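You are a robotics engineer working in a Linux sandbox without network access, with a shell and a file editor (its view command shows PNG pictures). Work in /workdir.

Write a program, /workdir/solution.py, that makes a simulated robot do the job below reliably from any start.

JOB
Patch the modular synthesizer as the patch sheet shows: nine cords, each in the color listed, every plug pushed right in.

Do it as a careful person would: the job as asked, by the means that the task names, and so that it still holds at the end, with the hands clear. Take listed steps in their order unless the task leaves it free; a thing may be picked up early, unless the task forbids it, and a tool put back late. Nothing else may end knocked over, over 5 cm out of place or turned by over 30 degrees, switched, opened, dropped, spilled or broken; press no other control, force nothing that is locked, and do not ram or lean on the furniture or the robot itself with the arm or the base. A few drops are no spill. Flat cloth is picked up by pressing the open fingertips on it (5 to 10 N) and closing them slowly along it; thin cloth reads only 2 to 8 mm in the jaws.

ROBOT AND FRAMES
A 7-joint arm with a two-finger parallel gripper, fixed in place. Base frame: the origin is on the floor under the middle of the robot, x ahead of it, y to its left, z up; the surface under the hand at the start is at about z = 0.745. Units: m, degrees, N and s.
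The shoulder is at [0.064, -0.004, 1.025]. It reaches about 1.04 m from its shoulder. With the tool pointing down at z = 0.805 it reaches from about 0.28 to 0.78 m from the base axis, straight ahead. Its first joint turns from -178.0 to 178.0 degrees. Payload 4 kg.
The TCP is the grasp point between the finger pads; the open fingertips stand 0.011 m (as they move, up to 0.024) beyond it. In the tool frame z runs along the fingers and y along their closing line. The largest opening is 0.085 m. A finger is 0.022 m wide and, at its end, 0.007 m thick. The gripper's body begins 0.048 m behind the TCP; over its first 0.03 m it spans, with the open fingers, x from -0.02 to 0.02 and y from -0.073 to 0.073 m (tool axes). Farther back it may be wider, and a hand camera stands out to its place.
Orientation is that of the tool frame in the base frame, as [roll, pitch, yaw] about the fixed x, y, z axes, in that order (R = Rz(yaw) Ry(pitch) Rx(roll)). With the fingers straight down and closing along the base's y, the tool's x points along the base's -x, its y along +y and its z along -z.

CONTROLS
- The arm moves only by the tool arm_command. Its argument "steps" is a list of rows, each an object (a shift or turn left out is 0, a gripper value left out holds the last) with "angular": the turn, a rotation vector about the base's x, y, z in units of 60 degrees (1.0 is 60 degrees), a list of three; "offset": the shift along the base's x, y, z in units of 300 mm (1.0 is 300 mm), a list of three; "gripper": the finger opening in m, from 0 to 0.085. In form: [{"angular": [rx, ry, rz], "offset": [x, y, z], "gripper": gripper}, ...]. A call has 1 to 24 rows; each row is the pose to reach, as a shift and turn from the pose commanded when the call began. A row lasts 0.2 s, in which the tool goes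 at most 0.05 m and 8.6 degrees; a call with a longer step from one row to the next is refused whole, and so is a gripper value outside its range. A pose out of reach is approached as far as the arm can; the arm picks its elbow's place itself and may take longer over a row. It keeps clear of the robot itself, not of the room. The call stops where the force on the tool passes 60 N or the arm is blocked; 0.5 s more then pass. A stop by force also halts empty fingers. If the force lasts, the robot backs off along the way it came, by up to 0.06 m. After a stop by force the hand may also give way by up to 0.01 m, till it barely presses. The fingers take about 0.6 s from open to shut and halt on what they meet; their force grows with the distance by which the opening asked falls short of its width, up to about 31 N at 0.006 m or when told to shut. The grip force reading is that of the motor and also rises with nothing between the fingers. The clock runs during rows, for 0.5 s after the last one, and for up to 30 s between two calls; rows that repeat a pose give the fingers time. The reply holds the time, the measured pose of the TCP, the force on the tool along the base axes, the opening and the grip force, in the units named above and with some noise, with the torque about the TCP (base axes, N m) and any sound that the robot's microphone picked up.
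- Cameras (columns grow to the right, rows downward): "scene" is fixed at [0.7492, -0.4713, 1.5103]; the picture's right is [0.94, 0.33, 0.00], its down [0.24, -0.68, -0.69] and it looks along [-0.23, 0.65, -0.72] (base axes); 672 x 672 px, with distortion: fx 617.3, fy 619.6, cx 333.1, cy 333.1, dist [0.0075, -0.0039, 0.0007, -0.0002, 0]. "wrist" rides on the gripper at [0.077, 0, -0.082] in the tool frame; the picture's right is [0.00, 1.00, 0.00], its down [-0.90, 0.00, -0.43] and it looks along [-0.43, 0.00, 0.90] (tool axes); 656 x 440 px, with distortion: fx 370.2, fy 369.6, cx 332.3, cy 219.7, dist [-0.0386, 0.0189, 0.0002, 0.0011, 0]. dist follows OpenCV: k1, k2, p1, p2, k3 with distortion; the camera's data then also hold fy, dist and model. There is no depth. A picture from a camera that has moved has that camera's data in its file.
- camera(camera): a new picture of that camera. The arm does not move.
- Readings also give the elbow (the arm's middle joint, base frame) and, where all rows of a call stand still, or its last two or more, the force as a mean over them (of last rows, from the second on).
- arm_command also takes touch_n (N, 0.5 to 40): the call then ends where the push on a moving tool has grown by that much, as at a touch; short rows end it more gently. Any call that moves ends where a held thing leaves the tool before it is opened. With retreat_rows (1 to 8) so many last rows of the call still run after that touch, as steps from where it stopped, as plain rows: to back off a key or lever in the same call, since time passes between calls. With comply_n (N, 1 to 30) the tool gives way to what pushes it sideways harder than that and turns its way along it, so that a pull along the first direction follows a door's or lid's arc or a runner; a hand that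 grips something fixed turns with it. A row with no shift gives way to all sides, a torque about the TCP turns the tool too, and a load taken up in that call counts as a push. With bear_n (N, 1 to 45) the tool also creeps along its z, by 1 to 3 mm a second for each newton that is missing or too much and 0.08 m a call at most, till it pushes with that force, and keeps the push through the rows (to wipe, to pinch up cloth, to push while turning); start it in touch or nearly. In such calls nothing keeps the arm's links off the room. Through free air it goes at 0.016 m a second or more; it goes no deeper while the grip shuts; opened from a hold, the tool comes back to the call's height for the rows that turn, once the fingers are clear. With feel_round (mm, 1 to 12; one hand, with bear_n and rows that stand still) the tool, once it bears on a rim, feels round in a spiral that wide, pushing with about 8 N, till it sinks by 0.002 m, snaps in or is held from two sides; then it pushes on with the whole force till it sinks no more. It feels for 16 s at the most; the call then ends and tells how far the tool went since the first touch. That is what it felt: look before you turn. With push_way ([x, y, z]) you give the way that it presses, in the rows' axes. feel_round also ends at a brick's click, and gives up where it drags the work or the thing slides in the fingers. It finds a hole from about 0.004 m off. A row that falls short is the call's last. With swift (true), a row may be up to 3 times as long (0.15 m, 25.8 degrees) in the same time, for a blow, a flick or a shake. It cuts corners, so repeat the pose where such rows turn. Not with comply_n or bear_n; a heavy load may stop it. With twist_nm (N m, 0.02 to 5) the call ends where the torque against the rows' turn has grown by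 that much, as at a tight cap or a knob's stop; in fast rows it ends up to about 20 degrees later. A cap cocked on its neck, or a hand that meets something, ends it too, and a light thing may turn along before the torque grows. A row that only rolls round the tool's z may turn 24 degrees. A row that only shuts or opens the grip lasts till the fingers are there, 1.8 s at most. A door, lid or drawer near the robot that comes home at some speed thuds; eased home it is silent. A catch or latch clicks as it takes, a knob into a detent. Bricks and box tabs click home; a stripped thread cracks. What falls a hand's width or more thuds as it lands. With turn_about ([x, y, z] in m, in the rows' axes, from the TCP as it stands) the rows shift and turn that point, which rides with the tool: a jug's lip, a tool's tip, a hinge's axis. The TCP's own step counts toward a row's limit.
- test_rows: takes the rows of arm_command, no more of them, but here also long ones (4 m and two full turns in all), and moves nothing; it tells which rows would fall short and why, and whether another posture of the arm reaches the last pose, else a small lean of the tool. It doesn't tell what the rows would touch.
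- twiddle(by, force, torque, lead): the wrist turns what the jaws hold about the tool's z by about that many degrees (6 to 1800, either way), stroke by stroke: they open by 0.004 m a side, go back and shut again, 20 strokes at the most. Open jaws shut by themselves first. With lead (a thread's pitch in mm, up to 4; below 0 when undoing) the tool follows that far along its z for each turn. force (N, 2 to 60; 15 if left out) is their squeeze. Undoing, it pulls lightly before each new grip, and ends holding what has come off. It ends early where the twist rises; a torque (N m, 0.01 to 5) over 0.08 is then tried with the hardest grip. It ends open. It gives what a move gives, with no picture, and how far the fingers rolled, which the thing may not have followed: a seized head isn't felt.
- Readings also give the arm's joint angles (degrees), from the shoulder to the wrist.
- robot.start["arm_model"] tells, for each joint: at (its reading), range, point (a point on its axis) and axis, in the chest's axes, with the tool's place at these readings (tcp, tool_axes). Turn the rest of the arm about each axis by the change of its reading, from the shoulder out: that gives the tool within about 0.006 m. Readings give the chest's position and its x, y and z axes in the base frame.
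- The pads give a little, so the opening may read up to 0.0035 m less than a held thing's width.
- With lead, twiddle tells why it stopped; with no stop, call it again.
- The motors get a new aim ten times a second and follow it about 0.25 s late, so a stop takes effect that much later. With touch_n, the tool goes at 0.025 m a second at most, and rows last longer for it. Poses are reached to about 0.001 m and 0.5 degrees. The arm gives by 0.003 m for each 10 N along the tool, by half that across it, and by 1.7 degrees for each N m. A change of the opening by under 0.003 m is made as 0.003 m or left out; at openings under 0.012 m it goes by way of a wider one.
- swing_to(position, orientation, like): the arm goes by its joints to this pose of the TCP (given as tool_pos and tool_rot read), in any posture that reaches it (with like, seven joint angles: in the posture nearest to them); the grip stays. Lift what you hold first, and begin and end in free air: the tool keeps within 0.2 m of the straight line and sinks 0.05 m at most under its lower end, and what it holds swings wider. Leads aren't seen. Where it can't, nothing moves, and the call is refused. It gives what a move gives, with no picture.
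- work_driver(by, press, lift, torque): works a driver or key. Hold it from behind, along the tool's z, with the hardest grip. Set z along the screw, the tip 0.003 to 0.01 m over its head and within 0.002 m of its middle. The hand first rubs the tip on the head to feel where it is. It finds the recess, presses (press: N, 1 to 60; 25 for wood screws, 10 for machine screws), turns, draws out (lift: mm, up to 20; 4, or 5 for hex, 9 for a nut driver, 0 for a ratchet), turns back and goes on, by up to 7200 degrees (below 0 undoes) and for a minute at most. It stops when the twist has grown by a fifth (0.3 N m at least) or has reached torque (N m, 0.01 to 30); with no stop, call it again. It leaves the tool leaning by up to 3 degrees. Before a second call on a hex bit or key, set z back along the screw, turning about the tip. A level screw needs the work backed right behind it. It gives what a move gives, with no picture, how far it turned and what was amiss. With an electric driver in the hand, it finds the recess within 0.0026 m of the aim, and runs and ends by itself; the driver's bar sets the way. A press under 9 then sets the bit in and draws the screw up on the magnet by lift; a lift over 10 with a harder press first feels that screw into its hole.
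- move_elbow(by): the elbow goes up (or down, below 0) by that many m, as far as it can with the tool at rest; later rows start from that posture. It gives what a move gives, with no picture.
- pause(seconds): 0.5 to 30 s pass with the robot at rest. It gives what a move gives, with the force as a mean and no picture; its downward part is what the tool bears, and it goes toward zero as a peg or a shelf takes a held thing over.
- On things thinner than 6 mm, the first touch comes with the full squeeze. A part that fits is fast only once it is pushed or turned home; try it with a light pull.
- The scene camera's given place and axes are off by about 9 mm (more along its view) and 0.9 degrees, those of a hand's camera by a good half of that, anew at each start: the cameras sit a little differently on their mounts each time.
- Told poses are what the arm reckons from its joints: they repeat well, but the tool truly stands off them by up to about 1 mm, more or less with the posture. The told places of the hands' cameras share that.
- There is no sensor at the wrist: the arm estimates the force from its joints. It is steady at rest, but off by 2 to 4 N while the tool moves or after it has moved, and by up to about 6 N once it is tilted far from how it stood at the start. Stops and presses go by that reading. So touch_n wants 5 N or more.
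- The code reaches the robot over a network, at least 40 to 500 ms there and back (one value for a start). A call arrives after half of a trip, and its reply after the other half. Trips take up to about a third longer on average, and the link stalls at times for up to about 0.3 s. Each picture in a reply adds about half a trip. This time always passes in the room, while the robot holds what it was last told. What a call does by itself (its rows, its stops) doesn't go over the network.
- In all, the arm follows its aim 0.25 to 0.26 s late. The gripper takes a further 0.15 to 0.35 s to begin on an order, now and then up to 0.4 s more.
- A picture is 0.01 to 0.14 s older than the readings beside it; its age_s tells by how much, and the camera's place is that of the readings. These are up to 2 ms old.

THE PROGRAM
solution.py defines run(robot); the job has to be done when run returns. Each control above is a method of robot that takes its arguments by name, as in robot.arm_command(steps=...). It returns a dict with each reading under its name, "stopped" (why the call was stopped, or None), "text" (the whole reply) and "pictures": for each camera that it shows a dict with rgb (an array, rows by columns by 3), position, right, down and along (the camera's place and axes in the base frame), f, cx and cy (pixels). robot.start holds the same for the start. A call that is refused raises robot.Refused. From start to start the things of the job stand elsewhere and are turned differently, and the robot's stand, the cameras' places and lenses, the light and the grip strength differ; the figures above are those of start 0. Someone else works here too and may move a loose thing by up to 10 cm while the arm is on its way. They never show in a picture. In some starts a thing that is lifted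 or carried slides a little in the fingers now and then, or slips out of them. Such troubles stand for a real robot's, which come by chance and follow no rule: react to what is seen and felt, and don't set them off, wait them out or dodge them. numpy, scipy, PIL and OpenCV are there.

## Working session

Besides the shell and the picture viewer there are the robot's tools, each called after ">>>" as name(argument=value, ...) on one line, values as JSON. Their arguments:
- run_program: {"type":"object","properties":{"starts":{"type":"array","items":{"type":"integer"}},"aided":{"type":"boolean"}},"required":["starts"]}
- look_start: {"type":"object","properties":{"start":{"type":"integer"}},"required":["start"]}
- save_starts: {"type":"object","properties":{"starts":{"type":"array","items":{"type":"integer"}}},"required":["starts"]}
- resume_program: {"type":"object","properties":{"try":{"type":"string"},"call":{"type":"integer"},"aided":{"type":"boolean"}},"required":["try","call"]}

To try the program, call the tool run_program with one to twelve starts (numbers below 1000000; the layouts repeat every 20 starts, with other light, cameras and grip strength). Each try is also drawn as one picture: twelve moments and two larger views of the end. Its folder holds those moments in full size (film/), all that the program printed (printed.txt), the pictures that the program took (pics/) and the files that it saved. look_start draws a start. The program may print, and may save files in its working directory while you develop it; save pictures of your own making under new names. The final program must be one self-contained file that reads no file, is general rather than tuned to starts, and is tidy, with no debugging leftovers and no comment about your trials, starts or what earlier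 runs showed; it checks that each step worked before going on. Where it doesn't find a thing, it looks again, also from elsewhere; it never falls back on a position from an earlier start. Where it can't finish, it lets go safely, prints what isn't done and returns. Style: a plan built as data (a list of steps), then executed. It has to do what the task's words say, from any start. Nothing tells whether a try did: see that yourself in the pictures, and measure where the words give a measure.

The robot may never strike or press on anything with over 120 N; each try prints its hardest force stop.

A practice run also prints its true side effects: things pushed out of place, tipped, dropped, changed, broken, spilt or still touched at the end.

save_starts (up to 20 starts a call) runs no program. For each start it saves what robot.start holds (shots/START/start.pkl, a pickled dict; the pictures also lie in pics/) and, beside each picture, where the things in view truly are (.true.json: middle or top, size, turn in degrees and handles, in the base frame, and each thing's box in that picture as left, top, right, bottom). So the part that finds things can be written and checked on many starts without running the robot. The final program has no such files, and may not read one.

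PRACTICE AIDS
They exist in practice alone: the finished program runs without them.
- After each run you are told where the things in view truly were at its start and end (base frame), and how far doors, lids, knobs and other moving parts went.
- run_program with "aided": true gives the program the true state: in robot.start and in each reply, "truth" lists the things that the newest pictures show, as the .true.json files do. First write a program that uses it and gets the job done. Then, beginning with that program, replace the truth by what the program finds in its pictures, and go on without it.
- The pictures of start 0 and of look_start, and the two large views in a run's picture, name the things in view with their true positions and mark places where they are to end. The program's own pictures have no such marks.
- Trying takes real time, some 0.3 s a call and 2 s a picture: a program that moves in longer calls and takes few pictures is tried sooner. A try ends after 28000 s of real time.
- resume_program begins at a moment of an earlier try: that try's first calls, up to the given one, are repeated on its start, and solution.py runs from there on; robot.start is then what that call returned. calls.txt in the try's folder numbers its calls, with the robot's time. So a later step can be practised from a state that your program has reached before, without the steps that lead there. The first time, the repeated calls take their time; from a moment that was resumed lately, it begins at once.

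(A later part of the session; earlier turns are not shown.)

```bash
cd /workdir; ls; wc -l src/*.py; cat src/a_head.py src/b_view.py
```

```text
dev
pics
runs
shots
solution.py
src
src_014
src_015
src_016
src_017
src_018
src_019
start0
v
   255 src/a_head.py
   284 src/b_view.py
   170 src/c_plugs.py
   225 src/d_arm.py
   239 src/e_room.py
   200 src/f_pilot.py
   794 src/g_skills.py
  2167 total
"""Patch the modular synthesizer as its patch sheet shows.

A plug is taken from the table with the hand leaning over its cord, turned upright and pushed into its jack.
Places on the synthesizer are given in the panel frame: x along the panel to the right, y to its back, z up,
with the origin on the panel in the middle of the upper row of jacks. Poses are 4 x 4 matrices.
"""
import contextlib
import itertools
from dataclasses import dataclass
import os, pickle, time  #DBG

import cv2
import numpy as np
from scipy.spatial.transform import Rotation

cv2.setNumThreads(1)

# ---------------------------------------------------------------- the job

PATCH_SHEET = [
    ("yellow", "CLOCK: BEAT", "STEPS: CLOCK"),
    ("yellow", "CLOCK: BAR", "WOBBLE: RESET"),
    ("yellow", "STEPS: GATE", "SHAPE: GATE"),
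    ("blue", "STEPS: PITCH", "TONE: PITCH"),
    ("blue", "WOBBLE: SINE", "FILTER: SWEEP"),
    ("blue", "SHAPE: OUT", "LEVEL: GAIN"),
    ("red", "TONE: RAMP", "FILTER: IN"),
    ("red", "FILTER: OUT", "LEVEL: IN"),
    ("red", "LEVEL: OUT", "MAIN: IN"),
]
COLOURS = ("yellow", "blue", "red")
# Lines of the sheet, and whether their second jack comes first. A plug in the lower row bars the way to the jacks behind it.
WORK_ORDER = [(0, False), (6, False), (4, False), (2, False), (7, True), (1, False), (5, False), (3, False), (8, False)]

# Module, its upper jacks from left to right, its lower jack. Light and dark modules alternate.
MODULES = [
    ("CLOCK", ["BEAT"], "BAR"),
    ("STEPS", ["CLOCK", "GATE"], "PITCH"),
    ("WOBBLE", ["RESET", "SINE"], "SQUARE"),
    ("TONE", ["PITCH", "RAMP"], "PULSE"),
    ("SHAPE", ["GATE"], "OUT"),
    ("FILTER", ["IN", "SWEEP"], "OUT"),
    ("LEVEL", ["IN", "GAIN"], "OUT"),
    ("MAIN", ["IN"], "PHONES"),
]
MODULE_WIDTH = 0.054
MODULE_X = (np.arange(len(MODULES)) - 3.5) * MODULE_WIDTH
PANEL_FRONT, PANEL_BACK = -0.0623, 0.0663
LOWER_ROW, KNOB_ROW = -0.0381, 0.0275
RING_RADIUS = 0.0065
CASE_HEIGHT = 0.0508
CASE_LOW, CASE_HIGH = np.array([-0.236, -0.070, -0.06]), np.array([0.236, 0.074, 0.0])
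TABLE_Z = 0.745


def list_jacks():
    jacks = {}
    for x, (module, upper, lower) in zip(MODULE_X, MODULES):
        for k, name in enumerate(upper):
            shift = (k - (len(upper) - 1) / 2) * MODULE_WIDTH / 2
            jacks[f"{module}: {name}"] = np.array([x + shift, 0.0, 0.0])
        jacks[f"{module}: {lower}"] = np.array([x, LOWER_ROW, 0.0])
    return jacks


JACKS = list_jacks()

# A plug: the pin stands out of the barrel's front face, the strain relief follows behind the barrel.
PIN, BARREL, RELIEF = 0.0143, 0.024, 0.010
BARREL_RADIUS, CORD_RADIUS, CORD_LENGTH = 0.0045, 0.002, 0.285

# The hand, in the tool frame, with the fingers nearly shut.
FINGER_END, FINGER_HALF_WIDTH = 0.0244, 0.011
PINCH = np.array([0.0, 0.0, 0.02])

X, Y, UP = np.eye(3)


class Trouble(Exception):
    """A step did not work."""


def log(*a):  #DBG
    with open("log.txt", "a") as f:  #DBG
        print(*[np.round(x, 4) if isinstance(x, (np.ndarray, float)) else x for x in a], file=f)  #DBG


# ---------------------------------------------------------------- geometry

def unit(v):
    v = np.asarray(v, float)
    return v / np.maximum(np.linalg.norm(v, axis=-1, keepdims=True), 1e-12)


def norm(v):
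    return np.linalg.norm(v, axis=-1)


def rotation(vector):
    return Rotation.from_rotvec(vector).as_matrix()


def rotation_vector(matrix):
    return Rotation.from_matrix(matrix).as_rotvec()


def about(axis, degrees):
    return rotation(unit(axis) * np.radians(degrees))


def angle_between(a, b):
    return np.degrees(np.arccos(np.clip(np.sum(unit(a) * unit(b), -1), -1, 1)))


def level(v):
    return unit(v * np.array([1.0, 1.0, 0.0]))


def axes(z, x):
    """The rotation with this z axis whose x axis is nearest to the given one."""
    z = unit(z)
    x = unit(x - (x @ z) * z)
    return np.column_stack([x, np.cross(z, x), z])


def pose(place, turn=np.eye(3), point=np.zeros(3)):
    """The pose with this rotation that puts its own `point` at `place`."""
    matrix = np.eye(4)
    matrix[:3, :3] = turn
    matrix[:3, 3] = place - turn @ point
    return matrix


def apply(frame, points):
    return points @ frame[:3, :3].T + frame[:3, 3]


def inverse(frame):
    return pose(np.zeros(3), frame[:3, :3].T, frame[:3, 3])


def shifted(frame, by):
    return pose(frame[:3, 3] + by, frame[:3, :3])


def small_pose(six):
    return pose(six[:3], rotation(six[3:]))


def between(a, b, fractions):
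    """Poses on the way from a to b, along which the pinch point goes straight."""
    f = np.asarray(fractions, float)[:, None]
    turns = rotation(f * rotation_vector(b[:3, :3] @ a[:3, :3].T)) @ a[:3, :3]
    way = np.tile(np.eye(4), (len(f), 1, 1))
    way[:, :3, :3] = turns
    way[:, :3, 3] = (1 - f) * apply(a, PINCH) + f * apply(b, PINCH) - turns @ PINCH
    return way


def path_through(poses, step=0.04, turn=7.5):
    """Rows through the given poses, after the first, at most `step` m and `turn` degrees apart."""
    rows = []
    for a, b in zip(poses, poses[1:]):
        angle = norm(rotation_vector(b[:3, :3] @ a[:3, :3].T))
        length = norm(apply(b, PINCH) - apply(a, PINCH)) + angle * norm(PINCH)
        count = max(1, int(np.ceil(max(length / step, np.degrees(angle) / turn))))
        rows.extend(between(a, b, np.arange(1, count + 1) / count))
    return np.array(rows)


def turning(a, b, long_way=False):
    """Poses from a to b that turn about the vertical, the short or the long way round, and tilt evenly meanwhile."""
    x, y, z, w = Rotation.from_matrix(b[:3, :3] @ a[:3, :3].T).as_quat()
    yaw = (2 * np.arctan2(z, w) + np.pi) % (2 * np.pi) - np.pi
    tilt = rotation_vector(rotation(-yaw * UP) @ b[:3, :3] @ a[:3, :3].T)
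    yaw -= np.copysign(2 * np.pi, yaw) * long_way
    fractions = np.linspace(0, 1, 2 + int(abs(yaw) / 0.8))[1:]
    return [pose((1 - f) * apply(a, PINCH) + f * apply(b, PINCH), rotation(f * yaw * UP) @ rotation(f * tilt) @ a[:3, :3], PINCH)
            for f in fractions]


def joint_path(corners, step):
    """Postures through the given ones, at most `step` degrees apart."""
    legs = [np.linspace(a, b, 1 + int(np.ceil(np.max(np.degrees(np.abs(b - a)) / step))))[1:] for a, b in zip(corners, corners[1:])]
    return np.concatenate([corners[:1], *legs])


def block(xs, ys, zs):
    return np.array(list(itertools.product(xs, ys, zs)), float)


def robust_fit(misfit, x, step, scales):
    """Gauss-Newton steps that give little weight to errors beyond each of the scales in turn."""
    for scale in scales:
        error = misfit(x)
        slope = np.column_stack([(misfit(x + d) - misfit(x - d)) / (2 * step) for d in np.eye(len(x)) * step])
        weight = 1 / np.sqrt(1 + (error / scale) ** 2)
        x = x + np.clip(np.linalg.lstsq(slope * weight[:, None], -error * weight, rcond=None)[0], -3, 3)
    return x


# ---------------------------------------------------------------- the shape of the hand

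def finger_end(gap):
    """How far the fingertips stand beyond the TCP; they swing on links."""
    return np.sqrt(0.0575 ** 2 - (gap / 2 - 0.0055) ** 2) - 0.0331


def hand_parts(gap, spare=0.012):
    """The hand as blocks of eight corners each, in the tool frame; the fingers and their links come first."""
    y, z = gap / 2, finger_end(gap)
    knuckle = 0.063 + 0.12 * gap

    def link(half, inner, outer, heights):
        return np.array([[x, sides[k], heights[k]] for x in (-half, half) for sides in (inner, outer) for k in (0, 1)])

    finger = [
        block((-0.011, 0.011), (y, y + 0.007), (z - 0.0375, z)),
        link(0.008, (y + 0.007, y + 0.007), (y + 0.011, y + 0.0135), (z - 0.004, z - 0.018)),
        block((-0.008, 0.008), (y + 0.007, y + 0.0135), (z - 0.0375, z - 0.018)),
        link(0.0135 + spare / 2, (y + 0.004, 0.01), (y + 0.019 + spare, knuckle - 0.012 + spare), (z - 0.038, -0.056)),
    ]
    camera = block((-0.013, 0.013), (-0.013, 0.013), (-0.036, 0.0)) @ about(Y, -25.5).T + [0.077, 0, -0.082]
    body = [
        block((-0.02, 0.02), (-knuckle, knuckle), (-0.08, -0.048)),
        block((-0.027, 0.027), (-0.04, 0.04), (-0.3, -0.07)),
        block((-0.04, 0.04), (-0.027, 0.027), (-0.3, -0.07)),
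        block((-0.058, -0.03), (-0.017, 0.017), (-0.12, -0.07)),
        block((0.03, 0.075), (-0.047, 0.047), (-0.165, -0.125)),
        camera,
    ]
    return finger + [part * [1, -1, 1] for part in finger] + body


def hand_points(gap):
    """Points all over the hand, closest together on the fingers."""
    points = []
    for index, part in enumerate(hand_parts(gap)):
        corners = part.reshape(2, 2, 2, 3)
        spacing = 0.005 if index % 4 < 3 and index < 8 else 0.009 if index < 9 or index > 12 else 0.016
        edges = (corners[1, 0, 0], corners[0, 1, 1] - corners[0, 0, 1] + corners[0, 0, 0], corners[0, 0, 1])
        steps = [np.linspace(0, 1, int(np.ceil(norm(edge - corners[0, 0, 0]) / spacing)) + 1) for edge in edges]
        weights = [np.column_stack([1 - f, f]) for f in steps]
        grid = np.einsum("ai,bj,ck,ijkd->abcd", *weights, corners)
        skin = np.ones(grid.shape[:3], bool)
        skin[1:-1, 1:-1, 1:-1] = False
        points.append(grid[skin])
    return np.concatenate(points)


OPENING = 0.016
HAND = hand_points(OPENING)
FINGERTIPS = block(np.linspace(-0.011, 0.011, 9), [side * y for side in (-1, 1) for y in (0.0065, 0.009, 0.012, 0.015, 0.018)],
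                   FINGER_END - np.array([0, 0.003, 0.006]))
FINGERTIPS = FINGERTIPS[(np.abs(FINGERTIPS[:, 1]) < 0.016) | (FINGERTIPS[:, 2] < FINGER_END - 0.002)]
# ---------------------------------------------------------------- pictures

def sample(image, pixels):
    """Bilinear values of an image at pixel places of any shape."""
    flat = np.asarray(pixels, np.float32).reshape(-1, 2)
    padded = np.zeros((len(flat) // 256 * 256 + 256, 2), np.float32)
    padded[:len(flat)] = flat
    values = cv2.remap(image, padded.reshape(-1, 256, 2), None, cv2.INTER_LINEAR, borderMode=cv2.BORDER_REPLICATE)
    return values.reshape(-1)[:len(flat)].reshape(np.shape(pixels)[:-1])


def disc(radius):
    return cv2.getStructuringElement(cv2.MORPH_ELLIPSE, (2 * radius + 1, 2 * radius + 1))


class View:
    """A picture with its camera."""

    def __init__(self, picture, gap=None):
        self.rgb = picture["rgb"]
        self.focal = np.array([picture["f"], picture.get("fy", picture["f"])], float)
        self.centre = np.array([picture["cx"], picture["cy"]], float)
        self.distortion = np.array(picture.get("dist", np.zeros(5)), float)
        turn = Rotation.from_matrix(np.column_stack([picture[k] for k in ("right", "down", "along")])).as_matrix()
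        self.told = self.camera = pose(np.array(picture["position"], float), turn)
        self.grey = cv2.cvtColor(self.rgb, cv2.COLOR_RGB2GRAY).astype(np.float32)
        self.gap, self.tool = gap, None
        self.hand = np.zeros(self.grey.shape, np.float32)
        self._masks, self._fields = None, {}

    def mount_on_hand(self, told_mount, correction):
        """Place a hand camera's view by the camera's true seat, and mark what the fingers hide."""
        self.camera = self.told @ small_pose(correction)
        self.tool = self.told @ inverse(told_mount)
        self.hand = np.zeros(self.grey.shape, np.float32)
        for part in hand_parts(self.gap, spare=0)[:9]:
            hull = cv2.convexHull(self.project(apply(self.tool, part)).astype(np.float32))
            cv2.fillConvexPoly(self.hand, np.round(hull).astype(np.int32), 1.0)
        return self

    @property
    def place(self):
        return self.camera[:3, 3]

    def project(self, points, camera=None):
        camera = self.camera if camera is None else camera
        local = (points - camera[:3, 3]) @ camera[:3, :3]
        depth = np.maximum(local[..., 2], 1e-4)
        x, y = np.clip(local[..., 0] / depth, -4, 4), np.clip(local[..., 1] / depth, -4, 4)
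        k1, k2, p1, p2, k3 = self.distortion
        r = np.minimum(x * x + y * y, 2.0)
        radial = 1 + r * (k1 + r * (k2 + r * k3))
        bent = np.stack([x * radial + 2 * p1 * x * y + p2 * (r + 2 * x * x),
                         y * radial + p1 * (r + 2 * y * y) + 2 * p2 * x * y], -1)
        return bent * self.focal + self.centre

    def rays(self, pixels):
        """Directions through pixels, scaled to unit depth."""
        matrix = np.array([[self.focal[0], 0, self.centre[0]], [0, self.focal[1], self.centre[1]], [0, 0, 1]])
        flat = cv2.undistortPoints(np.asarray(pixels, float).reshape(-1, 1, 2), matrix, self.distortion)[:, 0]
        return np.column_stack([flat, np.ones(len(flat))]) @ self.camera[:3, :3].T

    def pixel_size(self, points):
        """Metres per pixel at these points."""
        return np.maximum((points - self.place) @ self.camera[:3, 2], 1e-4) / self.focal[0]

    def shows(self, pixels, margin=2):
        """Which pixel places lie in the picture and are not behind the hand."""
        height, width = self.grey.shape
        inside = np.all((pixels >= margin) & (pixels <= np.array([width, height]) - 1 - margin), -1)
        return inside & (sample(self.hand, pixels) < 0.5)

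    @property
    def masks(self):
        if self._masks is None:
            self._masks = colour_masks(self.rgb)
        return self._masks

    @property
    def cords(self):
        return self.masks["yellow"] | self.masks["blue"] | self.masks["red"]

    def field(self, colour):
        """Signed distance in pixels to the outline of a colour, positive inside; other cords may cross it."""
        if colour not in self._fields:
            mask = self.masks[colour]
            mask = mask | (cv2.morphologyEx(mask, cv2.MORPH_CLOSE, disc(7)) & cv2.dilate(self.cords & ~mask, disc(1)))
            inner = cv2.distanceTransform(mask, cv2.DIST_L2, cv2.DIST_MASK_PRECISE)
            outer = cv2.distanceTransform(1 - mask, cv2.DIST_L2, cv2.DIST_MASK_PRECISE)
            signed = np.where(mask > 0, inner - 0.5, 0.5 - np.minimum(outer, 200)).astype(np.float32)
            self._fields[colour] = cv2.GaussianBlur(signed, (0, 0), 0.6)
        return self._fields[colour]


def colour_masks(rgb):
    """Where a picture shows the yellow, blue and red of the cords."""
    hue, saturation, value = cv2.split(cv2.cvtColor(cv2.GaussianBlur(rgb.astype(np.float32), (0, 0), 0.6), cv2.COLOR_RGB2HSV))
    chroma = saturation * value
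    masks = {
        "yellow": (hue > 36) & (hue < 70) & (saturation > 0.55) & (chroma > 22),
        "blue": (hue > 205) & (hue < 240) & (saturation > 0.42) & (chroma > 22),
        "red": ((hue < 13) | (hue > 345)) & (saturation > 0.55) & (chroma > 25),
    }
    return {name: cv2.morphologyEx(mask.astype(np.uint8), cv2.MORPH_CLOSE, disc(1)) for name, mask in masks.items()}


# ---------------------------------------------------------------- finding the panel

def panel_edges():
    """Points on the printed edges of the panel, their normals from dark to light, and which are straight."""
    points, normals = [], []
    half = MODULE_WIDTH / 2 - 0.0003
    for x in MODULE_X[::2]:
        for side in (-1, 1):
            for y in np.linspace(PANEL_FRONT + 0.004, PANEL_BACK - 0.004, 25):
                points.append([x + side * half, y, 0])
                normals.append(-side * X)
        for y, normal in ((PANEL_FRONT, Y), (PANEL_BACK, -Y)):
            for shift in np.linspace(-0.016, 0.016, 9):
                points.append([x + shift, y, 0])
                normals.append(normal)
    straight = len(points)
    for jack in JACKS.values():
        light = np.floor(jack[0] / MODULE_WIDTH) % 2 == 0
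        for angle in np.linspace(0, 2 * np.pi, 16, endpoint=False):
            out = np.array([np.cos(angle), np.sin(angle), 0])
            points.append(jack * [1, 1, 0] + RING_RADIUS * out)
            normals.append(out if light else -out)
    return np.array(points), np.array(normals), np.arange(len(points)) < straight


EDGE_POINTS, EDGE_NORMALS, EDGE_STRAIGHT = panel_edges()


def panel_pose(four):
    return pose(four[:3], rotation(UP * four[3]))


def panel_numbers(panel):
    return np.append(panel[:3, 3], np.arctan2(panel[1, 0], panel[0, 0]))


def guess_panels(view, height):
    """Likely poses of the panel, from its stripes in a picture laid flat at the panel's height."""
    cell, reach, half = 0.005, 220, 46
    xs = np.arange(-reach, reach + 1) * cell
    grid = np.stack([*np.meshgrid(xs, xs), np.full((len(xs), len(xs)), height)], -1)
    pixels = view.project(grid)
    flat = cv2.GaussianBlur(np.log(sample(view.grey, pixels) + 15), (0, 0), 1)
    flat = np.tanh((flat - cv2.GaussianBlur(flat, (0, 0), 8)) / 0.25) * view.shows(pixels)
    local = grid[reach - half:reach + half + 1, reach - half:reach + half + 1]
    places = grid[half:-half, half:-half]
    found = []
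    for yaw in np.radians(np.arange(-180, 180, 2.0)):
        turn = rotation(UP * yaw)
        x, y = local @ turn[:, 0], local @ turn[:, 1]
        inside = (np.abs(x) < 4 * MODULE_WIDTH) & (y > PANEL_FRONT) & (y < PANEL_BACK)
        stripes = np.where(np.floor(x / MODULE_WIDTH) % 2 == 0, 1, -1) * inside / inside.sum()
        match = cv2.matchTemplate(flat.astype(np.float32), stripes.astype(np.float32), cv2.TM_CCORR)
        match[places @ turn[:, 1] < 0.15] = -1
        best = np.unravel_index(match.argmax(), match.shape)
        found.append((match[best], np.append(places[best], yaw)))
    guesses = []
    for score, four in sorted(found, key=lambda item: -item[0]):
        if score > 0.2 and all(norm(four[:2] - other[:2]) > 0.04 for other in guesses):
            guesses.append(four)
    return [panel_pose(four) for four in guesses[:3]]


@dataclass
class Edges:
    """Points in space that were matched to edges in a picture."""
    points: np.ndarray
    pixels: np.ndarray
    normals: np.ndarray
    sought: int

    def misfit(self, view, frame, camera):
        return np.sum((view.project(apply(frame, self.points), camera) - self.pixels) * self.normals, 1)


def match_edges(view, frame, points, tangents, normals, reach, on_hand=False):
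    """Find edges that go from dark to light along their normals, within `reach` of where they are expected."""
    offsets = np.linspace(-reach, reach, 25)
    pixels = view.project(apply(frame, points[:, None] + offsets[:, None] * normals[:, None]))
    free = (on_hand | view.shows(pixels).all(1)) & (sample(view.cords.astype(np.float32), pixels).max(1) < 0.3)
    profile = sample(view.grey, pixels) + 10
    slope = np.gradient(cv2.GaussianBlur(profile, (5, 1), 1), axis=1)
    peak = np.clip(slope.argmax(1), 2, len(offsets) - 3)
    rows = np.arange(len(points))
    before, at, after = (slope[rows, peak + k] for k in (-1, 0, 1))
    fine = np.clip(0.5 * (after - before) / np.maximum(2 * at - before - after, 1e-6), -1, 1)
    rise = profile[rows, np.minimum(peak + 5, 24)] / profile[rows, np.maximum(peak - 5, 0)]
    good = free & (rise > 1.25) & (at >= slope.max(1))
    found = pixels[rows, peak] + fine[:, None] * (pixels[rows, peak + 1] - pixels[rows, peak - 1]) / 2
    across = unit((view.project(apply(frame, points + 1e-3 * tangents)) - pixels[:, 12])[:, ::-1] * [1, -1])
    return Edges(points[good], found[good], across[good], free.sum())


def match_panel(view, panel, reach):
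    use = EDGE_STRAIGHT | (reach < 0.0035)
    return match_edges(view, panel, EDGE_POINTS[use], np.cross(UP, EDGE_NORMALS[use]), EDGE_NORMALS[use], reach)


def fit_panel(views, panel, reaches):
    """Fit the panel's pose to views; also gives the share of its visible edges that agree."""
    first = numbers = panel_numbers(panel)

    def misfit(x):
        return np.concatenate([edges.misfit(view, panel_pose(x), view.camera) for view, edges in zip(views, matches)])

    for reach in reaches:
        matches = [match_panel(view, panel_pose(numbers), reach) for view in views]
        if sum(len(edges.points) for edges in matches) < 30:
            return panel, 0.0
        numbers = robust_fit(lambda x: np.append(misfit(x), np.tile((x - first) * [2, 2, 40, 0.5], 8)),
                             numbers, 1e-5, max(0.4, reach * 300) * np.array([4, 2, 1, 1]))
    return panel_pose(numbers), np.sum(np.abs(misfit(numbers)) < 0.9) / sum(edges.sought for edges in matches)


def find_panel(view, guesses=None):
    """The best fit of the panel to one view, and its share of agreeing edges; the stripes repeat, so neighbours are tried."""
    guesses = guess_panels(view, TABLE_Z + CASE_HEIGHT) if guesses is None else guesses
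    fits = [fit_panel([view], shifted(guess, guess[:3, 0] * 2 * MODULE_WIDTH * k), (0.012, 0.006, 0.003))
            for guess in guesses for k in (0, -1, 1)]
    return max(fits, key=lambda fit: fit[1], default=(None, 0.0))


# ---------------------------------------------------------------- the hand camera's seat

def finger_edges(gap):
    """Points on the outline of the fingertips as the hand camera sees it, their tangents and outward normals."""
    near, far, inner, end = 0.0087, -0.0108, gap / 2 + 0.0001, finger_end(gap)
    edges = []
    for side in (1, -1):
        edges += [([near, side * (inner + k), end], Y, unit(X + UP)) for k in np.linspace(0.0015, 0.0055, 6)]
        edges += [([near, side * (inner + 0.0071), end - k], UP, side * Y) for k in np.linspace(0.001, 0.004, 3)]
        edges += [([k, side * inner, end], X, -side * Y) for k in np.linspace(-0.009, 0.007, 6)]
        edges += [([far, side * inner, end - k], UP, -side * Y) for k in np.linspace(0.002, 0.012, 4)]
    return [np.array(column, float) for column in zip(*edges)]


def search_seat(views, told_mount, correction):
    """The shift of the hand camera with which the fingers best cover their place in the pictures."""
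    shifts = block(np.linspace(-0.016, 0.016, 27), np.linspace(-0.016, 0.016, 27), correction[2] + np.linspace(-0.008, 0.008, 9))
    seat = told_mount @ small_pose(np.append(np.zeros(3), correction[3:]))
    scores = 0.0
    for view in views:
        points, _, normals = finger_edges(view.gap)
        light = np.log(cv2.GaussianBlur(view.grey, (0, 0), 1.5) + 10)
        places = points - (shifts @ told_mount[:3, :3].T)[:, None]
        outside, inside = (sample(light, view.project(places + k * normals, seat)) for k in (0.001, -0.001))
        scores = scores + np.clip(outside - inside, -0.3, 0.5).sum(1)
    return shifts[scores.argmax()]


def calibrate(views, panel, told_mount):
    """The panel's pose and the hand camera's correction, from the panel's print and the fingers' outline."""
    first = numbers = np.append(panel_numbers(panel), np.zeros(6))
    first[2] = TABLE_Z + CASE_HEIGHT

    def misfit(x):
        correction = small_pose(x[4:])
        parts = [0.5 * edges.misfit(view, panel_pose(x), view.told @ correction) for view, edges in zip(views, printed)]
        parts += [edges.misfit(view, np.eye(4), told_mount @ correction) for view, edges in zip(views, fingers)]
        return np.concatenate(parts + [np.tile((x - first) * ([1, 1, 100, 0.2] + [5] * 3 + [4] * 3), 8)])

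    for panel_reach, finger_reach in ((0.012, 0), (0.006, 0), (0.003, 0), (0.003, 0.002), (0.0015, 0.001)):
        for view in views:
            view.mount_on_hand(told_mount, numbers[4:])
        printed, fingers = [match_panel(view, panel_pose(numbers), panel_reach) for view in views], []
        if finger_reach > 0.001:
            numbers = np.concatenate([numbers[:4], search_seat(views[:3], told_mount, numbers[4:]), numbers[7:]])
        if finger_reach:
            fingers = [match_edges(view.mount_on_hand(told_mount, numbers[4:]), view.tool, *finger_edges(view.gap), finger_reach, True)
                       for view in views]
        numbers = robust_fit(misfit, numbers, 1e-5, max(0.4, panel_reach * 150) * np.array([16, 4, 2, 1, 1]))
    for view in views:
        view.mount_on_hand(told_mount, numbers[4:])
    agreeing = [np.mean(np.abs(edges.misfit(view, view.tool, view.camera)) < 1) * len(edges.points) / max(edges.sought, 1)
                for view, edges in zip(views, fingers) if len(edges.points)]
    return panel_pose(numbers), numbers[4:], np.median(agreeing or [0])
```

```bash
cd /workdir; sed -n 1,420p src/g_skills.py
```

```text
# ---------------------------------------------------------------- the work

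STATIONS = [(-0.36, 0.0), (-0.34, -0.18), (-0.11, -0.17), (0.11, -0.17), (0.34, -0.18), (0.36, 0.0)]
HEADINGS = (0, 8, -8, 16, -16, 24, -24, 32, -32, 42, -42)
CARRY_HEIGHT, LAID_REACH = 0.335, 0.235
GOOD_FIT, FAIR_FIT, NO_FIT = 0.0005, 0.0008, 0.0014
THINNEST_GRIP, THICKEST_GRIP = 0.0075, 0.0108    # of a plug's barrel
MOST_OVERHANG, SHARPEST_BEND = 0.0048, 55
HOPELESS = 16   # the cost from which a grasp of a plug is not worth trying
# Where a pin feels for its jack, in mm ahead of and beside the place that the pictures give.
SEARCH = [(0, 0), (1.8, 0), (-1.8, 0), (3.6, 0), (-3.6, 0), (0.9, 1.6), (0.9, -1.6), (5.4, 0), (-5.4, 0), (-0.9, 1.6), (-0.9, -1.6),
          (7.2, 0), (-7.2, 0)]


@dataclass
class Landing:
    """Where the free end of a cord is laid while its other end goes into a jack."""
    spot: np.ndarray
    outward: np.ndarray     # from the jack to the spot
    cost: float


class Patcher:
    """The skills that the plan is made of."""

    def __init__(self, robot):
        self.arm = Arm(robot)
        self.room = self.pilot = self.map = None
        self.held = None        # the plug in the hand, in the tool frame
        self.width = 0.0        # the opening at which it was gripped
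        self.loose = []         # plugs on the table at the last survey
        self.cords = []
        self.cord = None        # the one in work
        self.free_ends = {}     # for a jack, where the other end of its cord was last
        self.trail = []         # poses that the held plug has come through
        self.dropped = None     # where a plug was lost
        self.unloaded = 0.0     # the upward force reading before a push
        self.failed = []        # places where a grasp did not work

    # ---- looking

    def find_synthesizer(self):
        """Find the panel, and how the hand camera truly sits."""
        arm = self.arm
        start_view = arm.look()
        panel, share = find_panel(arm.scene())
        if panel is None:
            raise Trouble("the synthesizer is not in the scene picture")
        panel[2, 3] = TABLE_Z + CASE_HEIGHT
        room = self.room = Room(panel)
        self.pilot = Pilot(arm, room)
        views = []
        for x, y in ((-0.06, -0.05), (0.06, -0.08), (-0.15, -0.08)):
            views.append(self.pilot.look_at(room.spot(x, y), 0.38))
            panel, share = find_panel(views[-1]) if views[-1] else (None, 0)
            log("panel", share)  #DBG
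            if share > 0.7:
                break
        else:
            raise Trouble("the hand camera does not find the panel")
        room.panel = panel
        for x, y, distance, turn, lean in ((-0.13, 0.0, 0.2, -20, 10), (0.08, 0.0, 0.22, 25, 0), (0.16, -0.06, 0.32, 0, 0)):
            views.append(self.pilot.look_at(room.spot(x, y, CASE_HEIGHT), distance, about(UP, turn) @ room.back, lean))
        views = [start_view] + [view for view in views if view]
        panel, correction, fingers = calibrate(views, panel, arm.told_mount)
        share = np.median([fit_panel([view], panel, (0.003, 0.0015))[1] for view in views[1:]])
        log("calibrated", panel_numbers(panel), correction, fingers, share)  #DBG
        if share < 0.7 or fingers < 0.35:
            raise Trouble("the pictures of the panel and the fingers do not agree")
        room.panel, arm.correction = panel, correction

    def survey(self, everywhere):
        """Map the loose cords; places where none lay before are left out, unless `everywhere` is set."""
        room = self.room
        known = np.concatenate([cord.path for cord in self.cords]) if self.cords and not everywhere else None
        spots = [room.spot(x, y) for x, y in STATIONS]
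        if known is not None:
            nearest = set(norm(known[:, None] - np.array(spots)).argmin(1))
            spots = [spot for k, spot in enumerate(spots) if k in nearest or k in (2, 3)]
        if (self.arm.pose[:3, 3] - room.panel[:3, 3]) @ room.right > 0:
            spots.reverse()
        views = [view for view in (self.pilot.look_at(spot, 0.34) for spot in spots) if view]
        self.follow_panel(views)
        self.map, self.loose = TableMap(room, views), plugs_on_table(room, views)
        self.cords = self.map.cords(self.loose)
        log("survey", [v.n for v in views], [(c.plug.colour[0], *np.round(room.local(c.plug.middle)[:2] * 1e3).astype(int).tolist(), c.other is not None, c.covered) for c in self.cords])  #DBG

    def refit_panel(self, views):
        """The panel's pose as these views give it, and how well they agree with it; a small move of the case is followed."""
        room, fits = self.room, []
        for reaches in ((), (0.006,), (0.012, 0.006)):
            fits.append(fit_panel(views, room.panel, reaches + (0.003, 0.0015)))
            if fits[-1][1] > 0.8:
                break
        panel, share = max(fits, key=lambda fit: fit[1])
        log("  panel moved", (panel[:3, 3] - room.panel[:3, 3]) * 1e3, len(fits), share)  #DBG
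        if share > 0.6 and norm(panel[:2, 3] - room.panel[:2, 3]) > 0.002:
            room.panel = shifted(panel, UP * (room.panel[2, 3] - panel[2, 3]))
        return panel, share

    def sight_jack(self, jack):
        """Where a jack is, by a new view."""
        panel, share = self.refit_panel([self.arm.look()])
        if share < 0.4:
            raise Trouble("the panel is not where it was")
        return apply(panel, JACKS[jack])

    def follow_panel(self, views):
        """Find the panel anew if it has been moved."""
        if views and self.refit_panel(views)[1] < 0.5:
            panel, share = max((find_panel(view) for view in views), key=lambda fit: fit[1])
            log("PANEL anew", share, None if panel is None else panel_numbers(panel))  #DBG
            if share > 0.6:
                self.room.panel = fit_panel(views, panel, (0.003, 0.0015))[0]

    def seen_bare(self, jack, views):
        """Whether a view shows nothing standing in a jack, and none shows its plug; other cords may hide it."""
        barrel = self.room.jack(jack) + np.outer(np.linspace(0.002, 0.022, 11), UP)
        views = [view for view in views if view and view.shows(view.project(barrel)).all()]
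        own = [np.mean(colour_depth(view, self.room.plugged[jack], barrel)[0] > 0) for view in views]
        covered = [np.mean(sample(view.cords.astype(np.float32), view.project(barrel)) > 0.5) for view in views]
        log("CHECK", jack, np.round(own, 2), np.round(covered, 2))  #DBG
        return bool(views) and max(own) < 0.3 and min(covered) < 0.4

    def search(self, colour, target, distance, wanted):
        """Plugs of a colour that are loose around a place, in any attitude, and the views that show them."""
        room = self.room
        standing = np.array([room.jack(name) + UP * BARREL / 2 for name in room.plugged] + [np.zeros(3)])

        def possible(points):
            heights = points[:, 2] - room.table
            return wanted(points) & (heights > 0) & (heights < 0.16) & (norm(points[:, None] - standing).min(1) > 0.012)

        views = [self.pilot.look_at(target, distance, lean=lean, aside=aside * distance) for lean, aside in ((0, -0.3), (22, 0), (0, 0.3))]
        views = [view for view in views if view]
        plugs = [fit_plug(views, plug) for view in views for plug in lying_plugs(view, colour, room.table)]
        plugs = distinct([plug for plug in plugs + plugs_in_space(views, colour, possible)
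                          if plug.misfit < 0.0006 and possible(plug.at(np.array([-BARREL, 0]))).all() and spread(views, plug) > 8])
        log("  search", [v.n for v in views], *[f"{np.round(room.local(p.front) * 1e3)}{np.round(p.axis @ room.panel[:3, :3], 1)}{p.misfit * 1e3:.2f}" for p in plugs])  #DBG
        return plugs, views

    def lay_there(self, plug):
        """Whether this plug is one of those that lay on the table at the last survey."""
        return any(old.colour == plug.colour and norm(old.middle - plug.middle) < 0.012 and old.axis @ plug.axis > 0.85 for old in self.loose)

    def may_be_tied(self, point, colour):
        """Whether a point is within the reach of a cord of this colour that has just one end plugged in."""
        plugged = self.room.plugged
        roots = [a if a in plugged else b for own, a, b in PATCH_SHEET if own == colour and (a in plugged) != (b in plugged)]
        return any(norm(self.room.jack(root) - point) < CORD_LENGTH + 0.03 for root in roots)

    def failures_at(self, point, reach):
        return sum(norm(place - point) < reach for place in self.failed)

    # ---- taking a plug

    def best_grasp(self, plug, table_map=None, others=(), grasps=None):
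        """The cheapest grasp that the arm reaches and that keeps the hand clear, or None."""
        room = self.room
        grasps = grasps or possible_grasps(plug, room)
        if not grasps:
            return None
        tools = np.array([grasp.pose_for(plug, room) for grasp in grasps])
        _, margins = self.arm.kinematics.postures(tools)
        hindered = table_map.in_the_way(table_map.heights(others), plug, tools) if table_map else np.zeros(len(tools))
        for grasp, margin, count in zip(grasps, margins, hindered):
            grasp.cost += max(12 - margin, 0) / 3 + 1.5 * min(count, 8) + 0.1 * count if margin > 4 else np.inf
        best = None
        for grasp, tool in sorted(zip(grasps, tools), key=lambda pair: pair[0].cost):
            if grasp.cost >= (best.cost if best else np.inf):
                break
            clearance = room.hand_clearance([tool, shifted(tool, grasp.out * 0.035)], touching=True).min()
            grasp.cost += max(0.008 - clearance, 0) * 500
            if clearance > 0.0025 and (best is None or grasp.cost < best.cost):
                best = grasp
        return best

    def examine(self, plug, grasp):
        """Look at a plug closely, from both sides; gives its pose and the views."""
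        tool = grasp.pose_for(plug, self.room)
        heading, views = level(tool[:3, 0] + tool[:3, 2]), []

        def suits(tool):
            eye = apply(tool, CAMERA_MOUNT[:3, 3])
            sides = np.cross([eye] + [view.place for view in views] - plug.middle, plug.axis)
            return (np.all(angle_between(sides[0], sides[1:]) > 17) and self.room.in_sight(eye, plug.middle)
                    and self.arm.would_show(tool, plug.at(np.array([-0.036, -0.012, 0.004]))))

        for aside, lean in ((0.065, -20), (-0.065, -20), (0, -20), (0.12, 0), (-0.12, 0), (0.04, 15), (-0.04, 15)):
            view = self.pilot.look_at(plug.middle, 0.19, heading, lean, aside, suits) if len(views) < 4 else None
            views += [view] if view else []
            if view and len(views) > 1:
                fitted = settle(views, plug, self.room)
                if fitted.misfit < (GOOD_FIT if len(views) < 3 else FAIR_FIT) and spread(views, fitted) > 16:
                    return fitted, views
        self.failed.append(plug.middle)
        raise Trouble("the plug is not to be made out where it was")

    def take(self, plug, grasp):
        """Look at a plug closely, choose the grasp anew and grip it; tells whether it is now held fit for a jack."""
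        arm, room = self.arm, self.room
        plug, views = self.examine(plug, grasp)
        x, y, _ = room.local(plug.middle)
        around = TableMap(room, views, (x - 0.08, y - 0.08), (x + 0.08, y + 0.08), plug)
        grasp = self.best_grasp(plug, around, [other for other in plugs_on_table(room, views) if norm(other.middle - plug.middle) > 0.008])
        self.failed.append(plug.middle)
        if grasp is None:
            raise Trouble("the plug cannot be gripped")
        self.pilot.approach(shifted(grasp.pose_for(plug, room), grasp.out * 0.035))
        near = arm.look()
        plug = settle(views + [near], plug, room)
        log("  take", (room.local(plug.front) * 1e3).round(), (plug.axis @ room.panel[:3, :3]).round(2), "misfit %.2f near %.2f" % (plug.misfit * 1e3, plug_misfit([near], plug.colour, plug.front, plug.axis)[0] * 1e3), grasp.slant, grasp.camera, grasp.out.round(2), grasp.cost)  #DBG
        if shows_plug(near, plug) and plug_misfit([near], plug.colour, plug.front, plug.axis)[0] > NO_FIT:
            raise Trouble("the plug is no longer where it was")
        self.pick_up(plug, grasp.pose_for(plug, room), grasp.out, THINNEST_GRIP, THICKEST_GRIP)
        self.failed.pop()
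        log("  overhang", grasp.fits_jack, overhang(arm.view, self.held))  #DBG
        return grasp.fits_jack and overhang(arm.view, self.held) < MOST_OVERHANG

    def pick_up(self, plug, tool, out, thinnest, thickest):
        """Go in to the tool pose from `out`, close the fingers, check the width of what they hold and lift it."""
        arm = self.arm
        arm.move(tool, step=0.012, rest=1)
        if (arm.pose[:3, 3] - tool[:3, 3]) @ out < 0.0025:
            arm.grip(0.0)
        if not thinnest < arm.gap < thickest:
            arm.look(True)  #DBG
            arm.grip(OPENING)
            arm.shift(out * 0.035)
            raise Trouble("the fingers did not get hold")
        held = plug.moved(inverse(arm.look().tool))
        log("  held", held.front, held.axis, arm.gap, arm.reply["gripper_force"])  #DBG
        self.held, self.width = Plug(plug.colour, held.front * [1, 0, 1], unit(held.axis * [1, 0, 1])), arm.gap
        self.trail = [shifted(arm.aim, UP * 0.004)]
        self.carry([shifted(arm.aim, unit(out + UP) * 0.04)], 0.015)

    def carry(self, poses, step=0.025, rest=0):
        done = self.arm.move(*poses, step=step, rest=rest)
        if not done:
            self.arm.move(self.arm.aim, rest=2)
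        self.check_grip()
        if not done:
            raise Trouble("the arm could not carry the plug all the way")
        self.trail += poses

    def check_grip(self):
        if self.arm.gap < max(self.width - 0.0022, 0.001):
            self.dropped = apply(self.arm.pose, PINCH)
            raise Trouble("the plug slipped from the fingers")

    def put_down(self, places, tether=None):
        """Lay the held plug flat on the table, at the first that will do of these places for its tip, each with its direction."""
        arm, choices = self.arm, []
        for cost, (tip, axis) in enumerate(places):
            tool = placing(self.held, tip * [1, 1, 0] + UP * (self.room.table + BARREL_RADIUS + 0.0005), axis, -UP)
            tool = shifted(tool, UP * max(0, self.room.table + 0.0007 - apply(tool, FINGERTIPS)[:, 2].min()))
            for height, long_way in itertools.product((0.04, 0.08, 0.13), (False, True)):
                start, end = self.pilot.raised(arm.aim, height), self.pilot.raised(tool, height)
                choices.append((cost + 10 * height + 2 * long_way, [[start, *turning(start, end, long_way), shifted(tool, UP * 0.015)], [tool]]))
        legs = self.pilot.best_path(choices, tether)
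        if legs is None:
            raise Trouble("there is no place to put the plug down")
        self.carry(legs[0], 0.02)
        self.carry(legs[1], 0.008)
        arm.grip(OPENING)
        self.held, place = None, apply(arm.pose, PINCH)
        arm.shift(UP * 0.05, step=0.02)
        return place

    # ---- plugging in

    def headings(self, held, jack):
        """Directions from which the hand can put a held plug into a jack, each with its cost."""
        room = Room(self.room.panel, {name: colour for name, colour in self.room.plugged.items() if name != jack})
        headings = [about(UP, angle) @ room.back for angle in HEADINGS]
        homes = [placing(held, room.jack(jack) - UP * PIN, -UP, heading) for heading in headings]
        clearances = room.hand_clearance(homes, touching=True)
        return [(abs(angle) / 12 + max(0.008 - clearance, 0) * 400, heading)
                for angle, heading, clearance in zip(HEADINGS, headings, clearances) if clearance > 0.002]

    def hover(self, jack, heading):
        """Lower the held plug to just over a jack; gives where the jack is and where the pin is to be aimed."""
        place, shift = self.room.jack(jack), np.inf
        for height in (0.016, 0.007):
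            self.carry([placing(self.held, place + UP * height, -UP, heading)], 0.008, rest=1)
            place = self.sight_jack(jack)
            shift = min(shift, overhang(self.arm.view, self.held))
        log("  hover overhang", shift)  #DBG
        if shift > MOST_OVERHANG and not self.failures_at(place, 0.005):
            self.failed.append(place)
            raise Trouble("the plug has moved in the fingers")
        return place, place + heading * 0.8 * shift * (0.0018 < shift < MOST_OVERHANG)

    def insert(self, jack):
        """Put the held plug, which stands upright over the jack, in; then let go of it."""
        arm, room = self.arm, self.room
        heading, surface = level(arm.aim[:3, 2]), None
        place, aim = self.hover(jack, heading)
        for ahead, aside in SEARCH:
            target = aim + (heading * ahead + np.cross(heading, UP) * aside) / 1000 - UP * (surface or 0)
            depth, give = self.feel_for_hole(target, heading, 0.0024 if surface is None else 0.0018)
            if depth > 0.007:
                break
            surface = depth if surface is None else surface + min(depth, 0)
            self.carry([placing(self.held, target + UP * (0.004 - min(depth, 0)), -UP, heading)], 0.004)
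            arm.look(True)  #DBG
        else:
            raise Trouble("the pin does not find the jack")
        load = self.press(self.held, 20, PIN + 0.0012 - depth)
        log("RESULT", jack, "snap" if arm.snapped else "NO SNAP", (ahead, aside), "load %.1f" % load, "surface", surface)  #DBG
        if not arm.snapped and give < 0.0018:
            raise Trouble("the pin has met no jack, so the plug has turned in the fingers")
        room.plugged[jack], self.held = self.held.colour, None
        self.release()
        pressed = arm.snapped or self.press_home(jack, place, heading)
        self.back_off()
        if not arm.snapped and (not pressed or self.seen_bare(jack, [arm.look()])):
            del room.plugged[jack]
            self.dropped = place
            raise Trouble("the plug does not stand in the jack")

    def back_off(self):
        aim = self.arm.aim
        self.arm.move(shifted(aim, -0.035 * aim[:3, 2]), shifted(aim, -0.07 * aim[:3, 2] + 0.03 * UP), step=0.018)

    def step_down(self, plug, target, upright, gain, way=1):
        """Lower a held plug by 2 mm, keeping it upright over the target although the arm gives and drifts under the load."""
        arm = self.arm
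        tip, aimed = apply(arm.pose, plug.at(PIN)), apply(arm.aim, plug.at(PIN))
        drift = arm.kinematics.drift(arm.joints) * 0.8 * (way * (tip[2] - aimed[2]) > 0.0015)
        turn = rotation(0.7 * rotation_vector(upright @ arm.pose[:3, :3].T)) @ arm.aim[:3, :3]
        arm.move(pose(aimed + gain * (target - tip) * [1, 1, 0] - (UP + drift) * 0.002 * way, turn, plug.at(PIN)))
        tip, aimed = apply(arm.pose, plug.at(PIN)), apply(arm.aim, plug.at(PIN))
        frame = axes(UP, np.cross(level(upright[:, 2]), UP)); log("   push", ((tip - target) @ frame * 1e3).round(1), ((tip - aimed) @ frame * 1e3).round(1), (arm.force @ frame).round(1), arm.gap)  #DBG
        return target[2] - tip[2], tip[2] - aimed[2]

    def wiggle(self):
        """Circle a little under the load, which frees a pin that binds in its jack."""
        angles = np.linspace(0, 2 * np.pi, 9)
        circle = [shifted(self.arm.aim, 0.0025 * np.array([np.cos(angle), np.sin(angle), 0])) for angle in angles]
        self.arm.follow(circle + [self.arm.aim])

    def feel_for_hole(self, target, heading, rim):
        """Lower the held plug until it stops or is well in; only past `rim` is it pushed with some force.

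        Gives the depth of its tip and how far the arm gives under the load.
        """
        arm, upright = self.arm, holding(self.held, -UP, heading)
        arm.snapped, self.unloaded = False, arm.force[2]
        for _ in range(25):
            depth, give = self.step_down(self.held, target, upright, 0.45)
            self.check_grip()
            if depth < 0.005 and arm.gap < min(self.width - 0.0003, 2 * BARREL_RADIUS):
                raise Trouble("the plug gives way in the fingers")
            if depth > 0.007 or give > (0.0028 if depth < rim else 0.0105):
                break
            if give > 0.007:
                self.wiggle()
        return depth, give

    def press(self, plug, limit, travel):
        """Push a gripped plug down until it snaps in, the load passes `limit` or the hand has gone `travel`; gives the highest load."""
        arm, gap, highest = self.arm, self.arm.gap, 0.0
        target, upright = apply(arm.pose, plug.at(PIN)), holding(plug, -UP, level(arm.pose[:3, 2]))
        for _ in range(40):
            depth, _ = self.step_down(plug, target, upright, 0.45)
            highest = max(highest, arm.force[2] - self.unloaded)
            if arm.snapped or depth > travel or abs(arm.gap - gap) > 0.002:
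                break
            if highest > 12:
                self.wiggle()
            if arm.snapped or highest > limit:
                break
        return highest

    def release(self):
        """Take the load off a plug in its jack, and open the fingers."""
        self.arm.move(self.arm.pose, step=0.005)
        self.arm.grip(OPENING)
        self.arm.look()

    def press_home(self, jack, place, heading):
        """Push a plug right in with the fingers closed on its strain relief, so that they bear on the barrel's rim.

        Tells whether it has snapped in or at least stood firm under a load.
        """
        arm, turn, firm = self.arm, axes(leaning(heading, 74), UP), False
        for standing_out in (0.003, 0.0065, 0.0):
            plug = Plug(self.room.plugged[jack], place + UP * standing_out, -UP)
            tool = pose(plug.at(-BARREL - 0.002) + heading * 0.007, turn, np.array([-FINGER_HALF_WIDTH, 0, FINGER_END]))
            arm.move(shifted(arm.aim, UP * 0.004), tool, step=0.008, turn=4, rest=1)
            arm.look()
            arm.move(tool, rest=1)
            arm.grip(0.0)
            self.unloaded, gap, load = arm.force[2], arm.gap, 0.0
            log("  relief", arm.gap); arm.look(True)  #DBG
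            if 0.003 < gap < THICKEST_GRIP:
                load = self.press(plug.moved(inverse(arm.pose)), 42, 0.012)
            log("RESULT2", jack, "snap" if arm.snapped else "NO SNAP", "load %.1f" % load, gap, arm.gap); arm.look(True)  #DBG
            self.release()
            if arm.snapped or load > 42:
                return True
            firm |= load > 15
        return firm

    def reach_for(self, jack):
        """Bring the open hand before the plug in a jack; gives the plug as it will be held, and the hand's heading."""
        room = self.room
        plug = Plug(room.plugged[jack], room.jack(jack), -UP)
        held, ways = plug.moved(inverse(Grasp(-room.back, 68, 1, 0).tool(plug, 0.0065))), []
        for cost, heading in self.headings(held, jack):
            home = placing(held, plug.at(PIN), -UP, heading)
            before = shifted(home, -0.04 * home[:3, 2] + 0.01 * UP)
            ways.append((cost + max(20 - self.arm.kinematics.postures([home, before])[1].min(), 0) / 4, before, heading))
        for _, before, heading in sorted(ways, key=lambda way: way[0])[:3]:
            if self.pilot.travel(before):
                return held, heading
        raise Trouble("the plug cannot be reached to be pulled out")
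```

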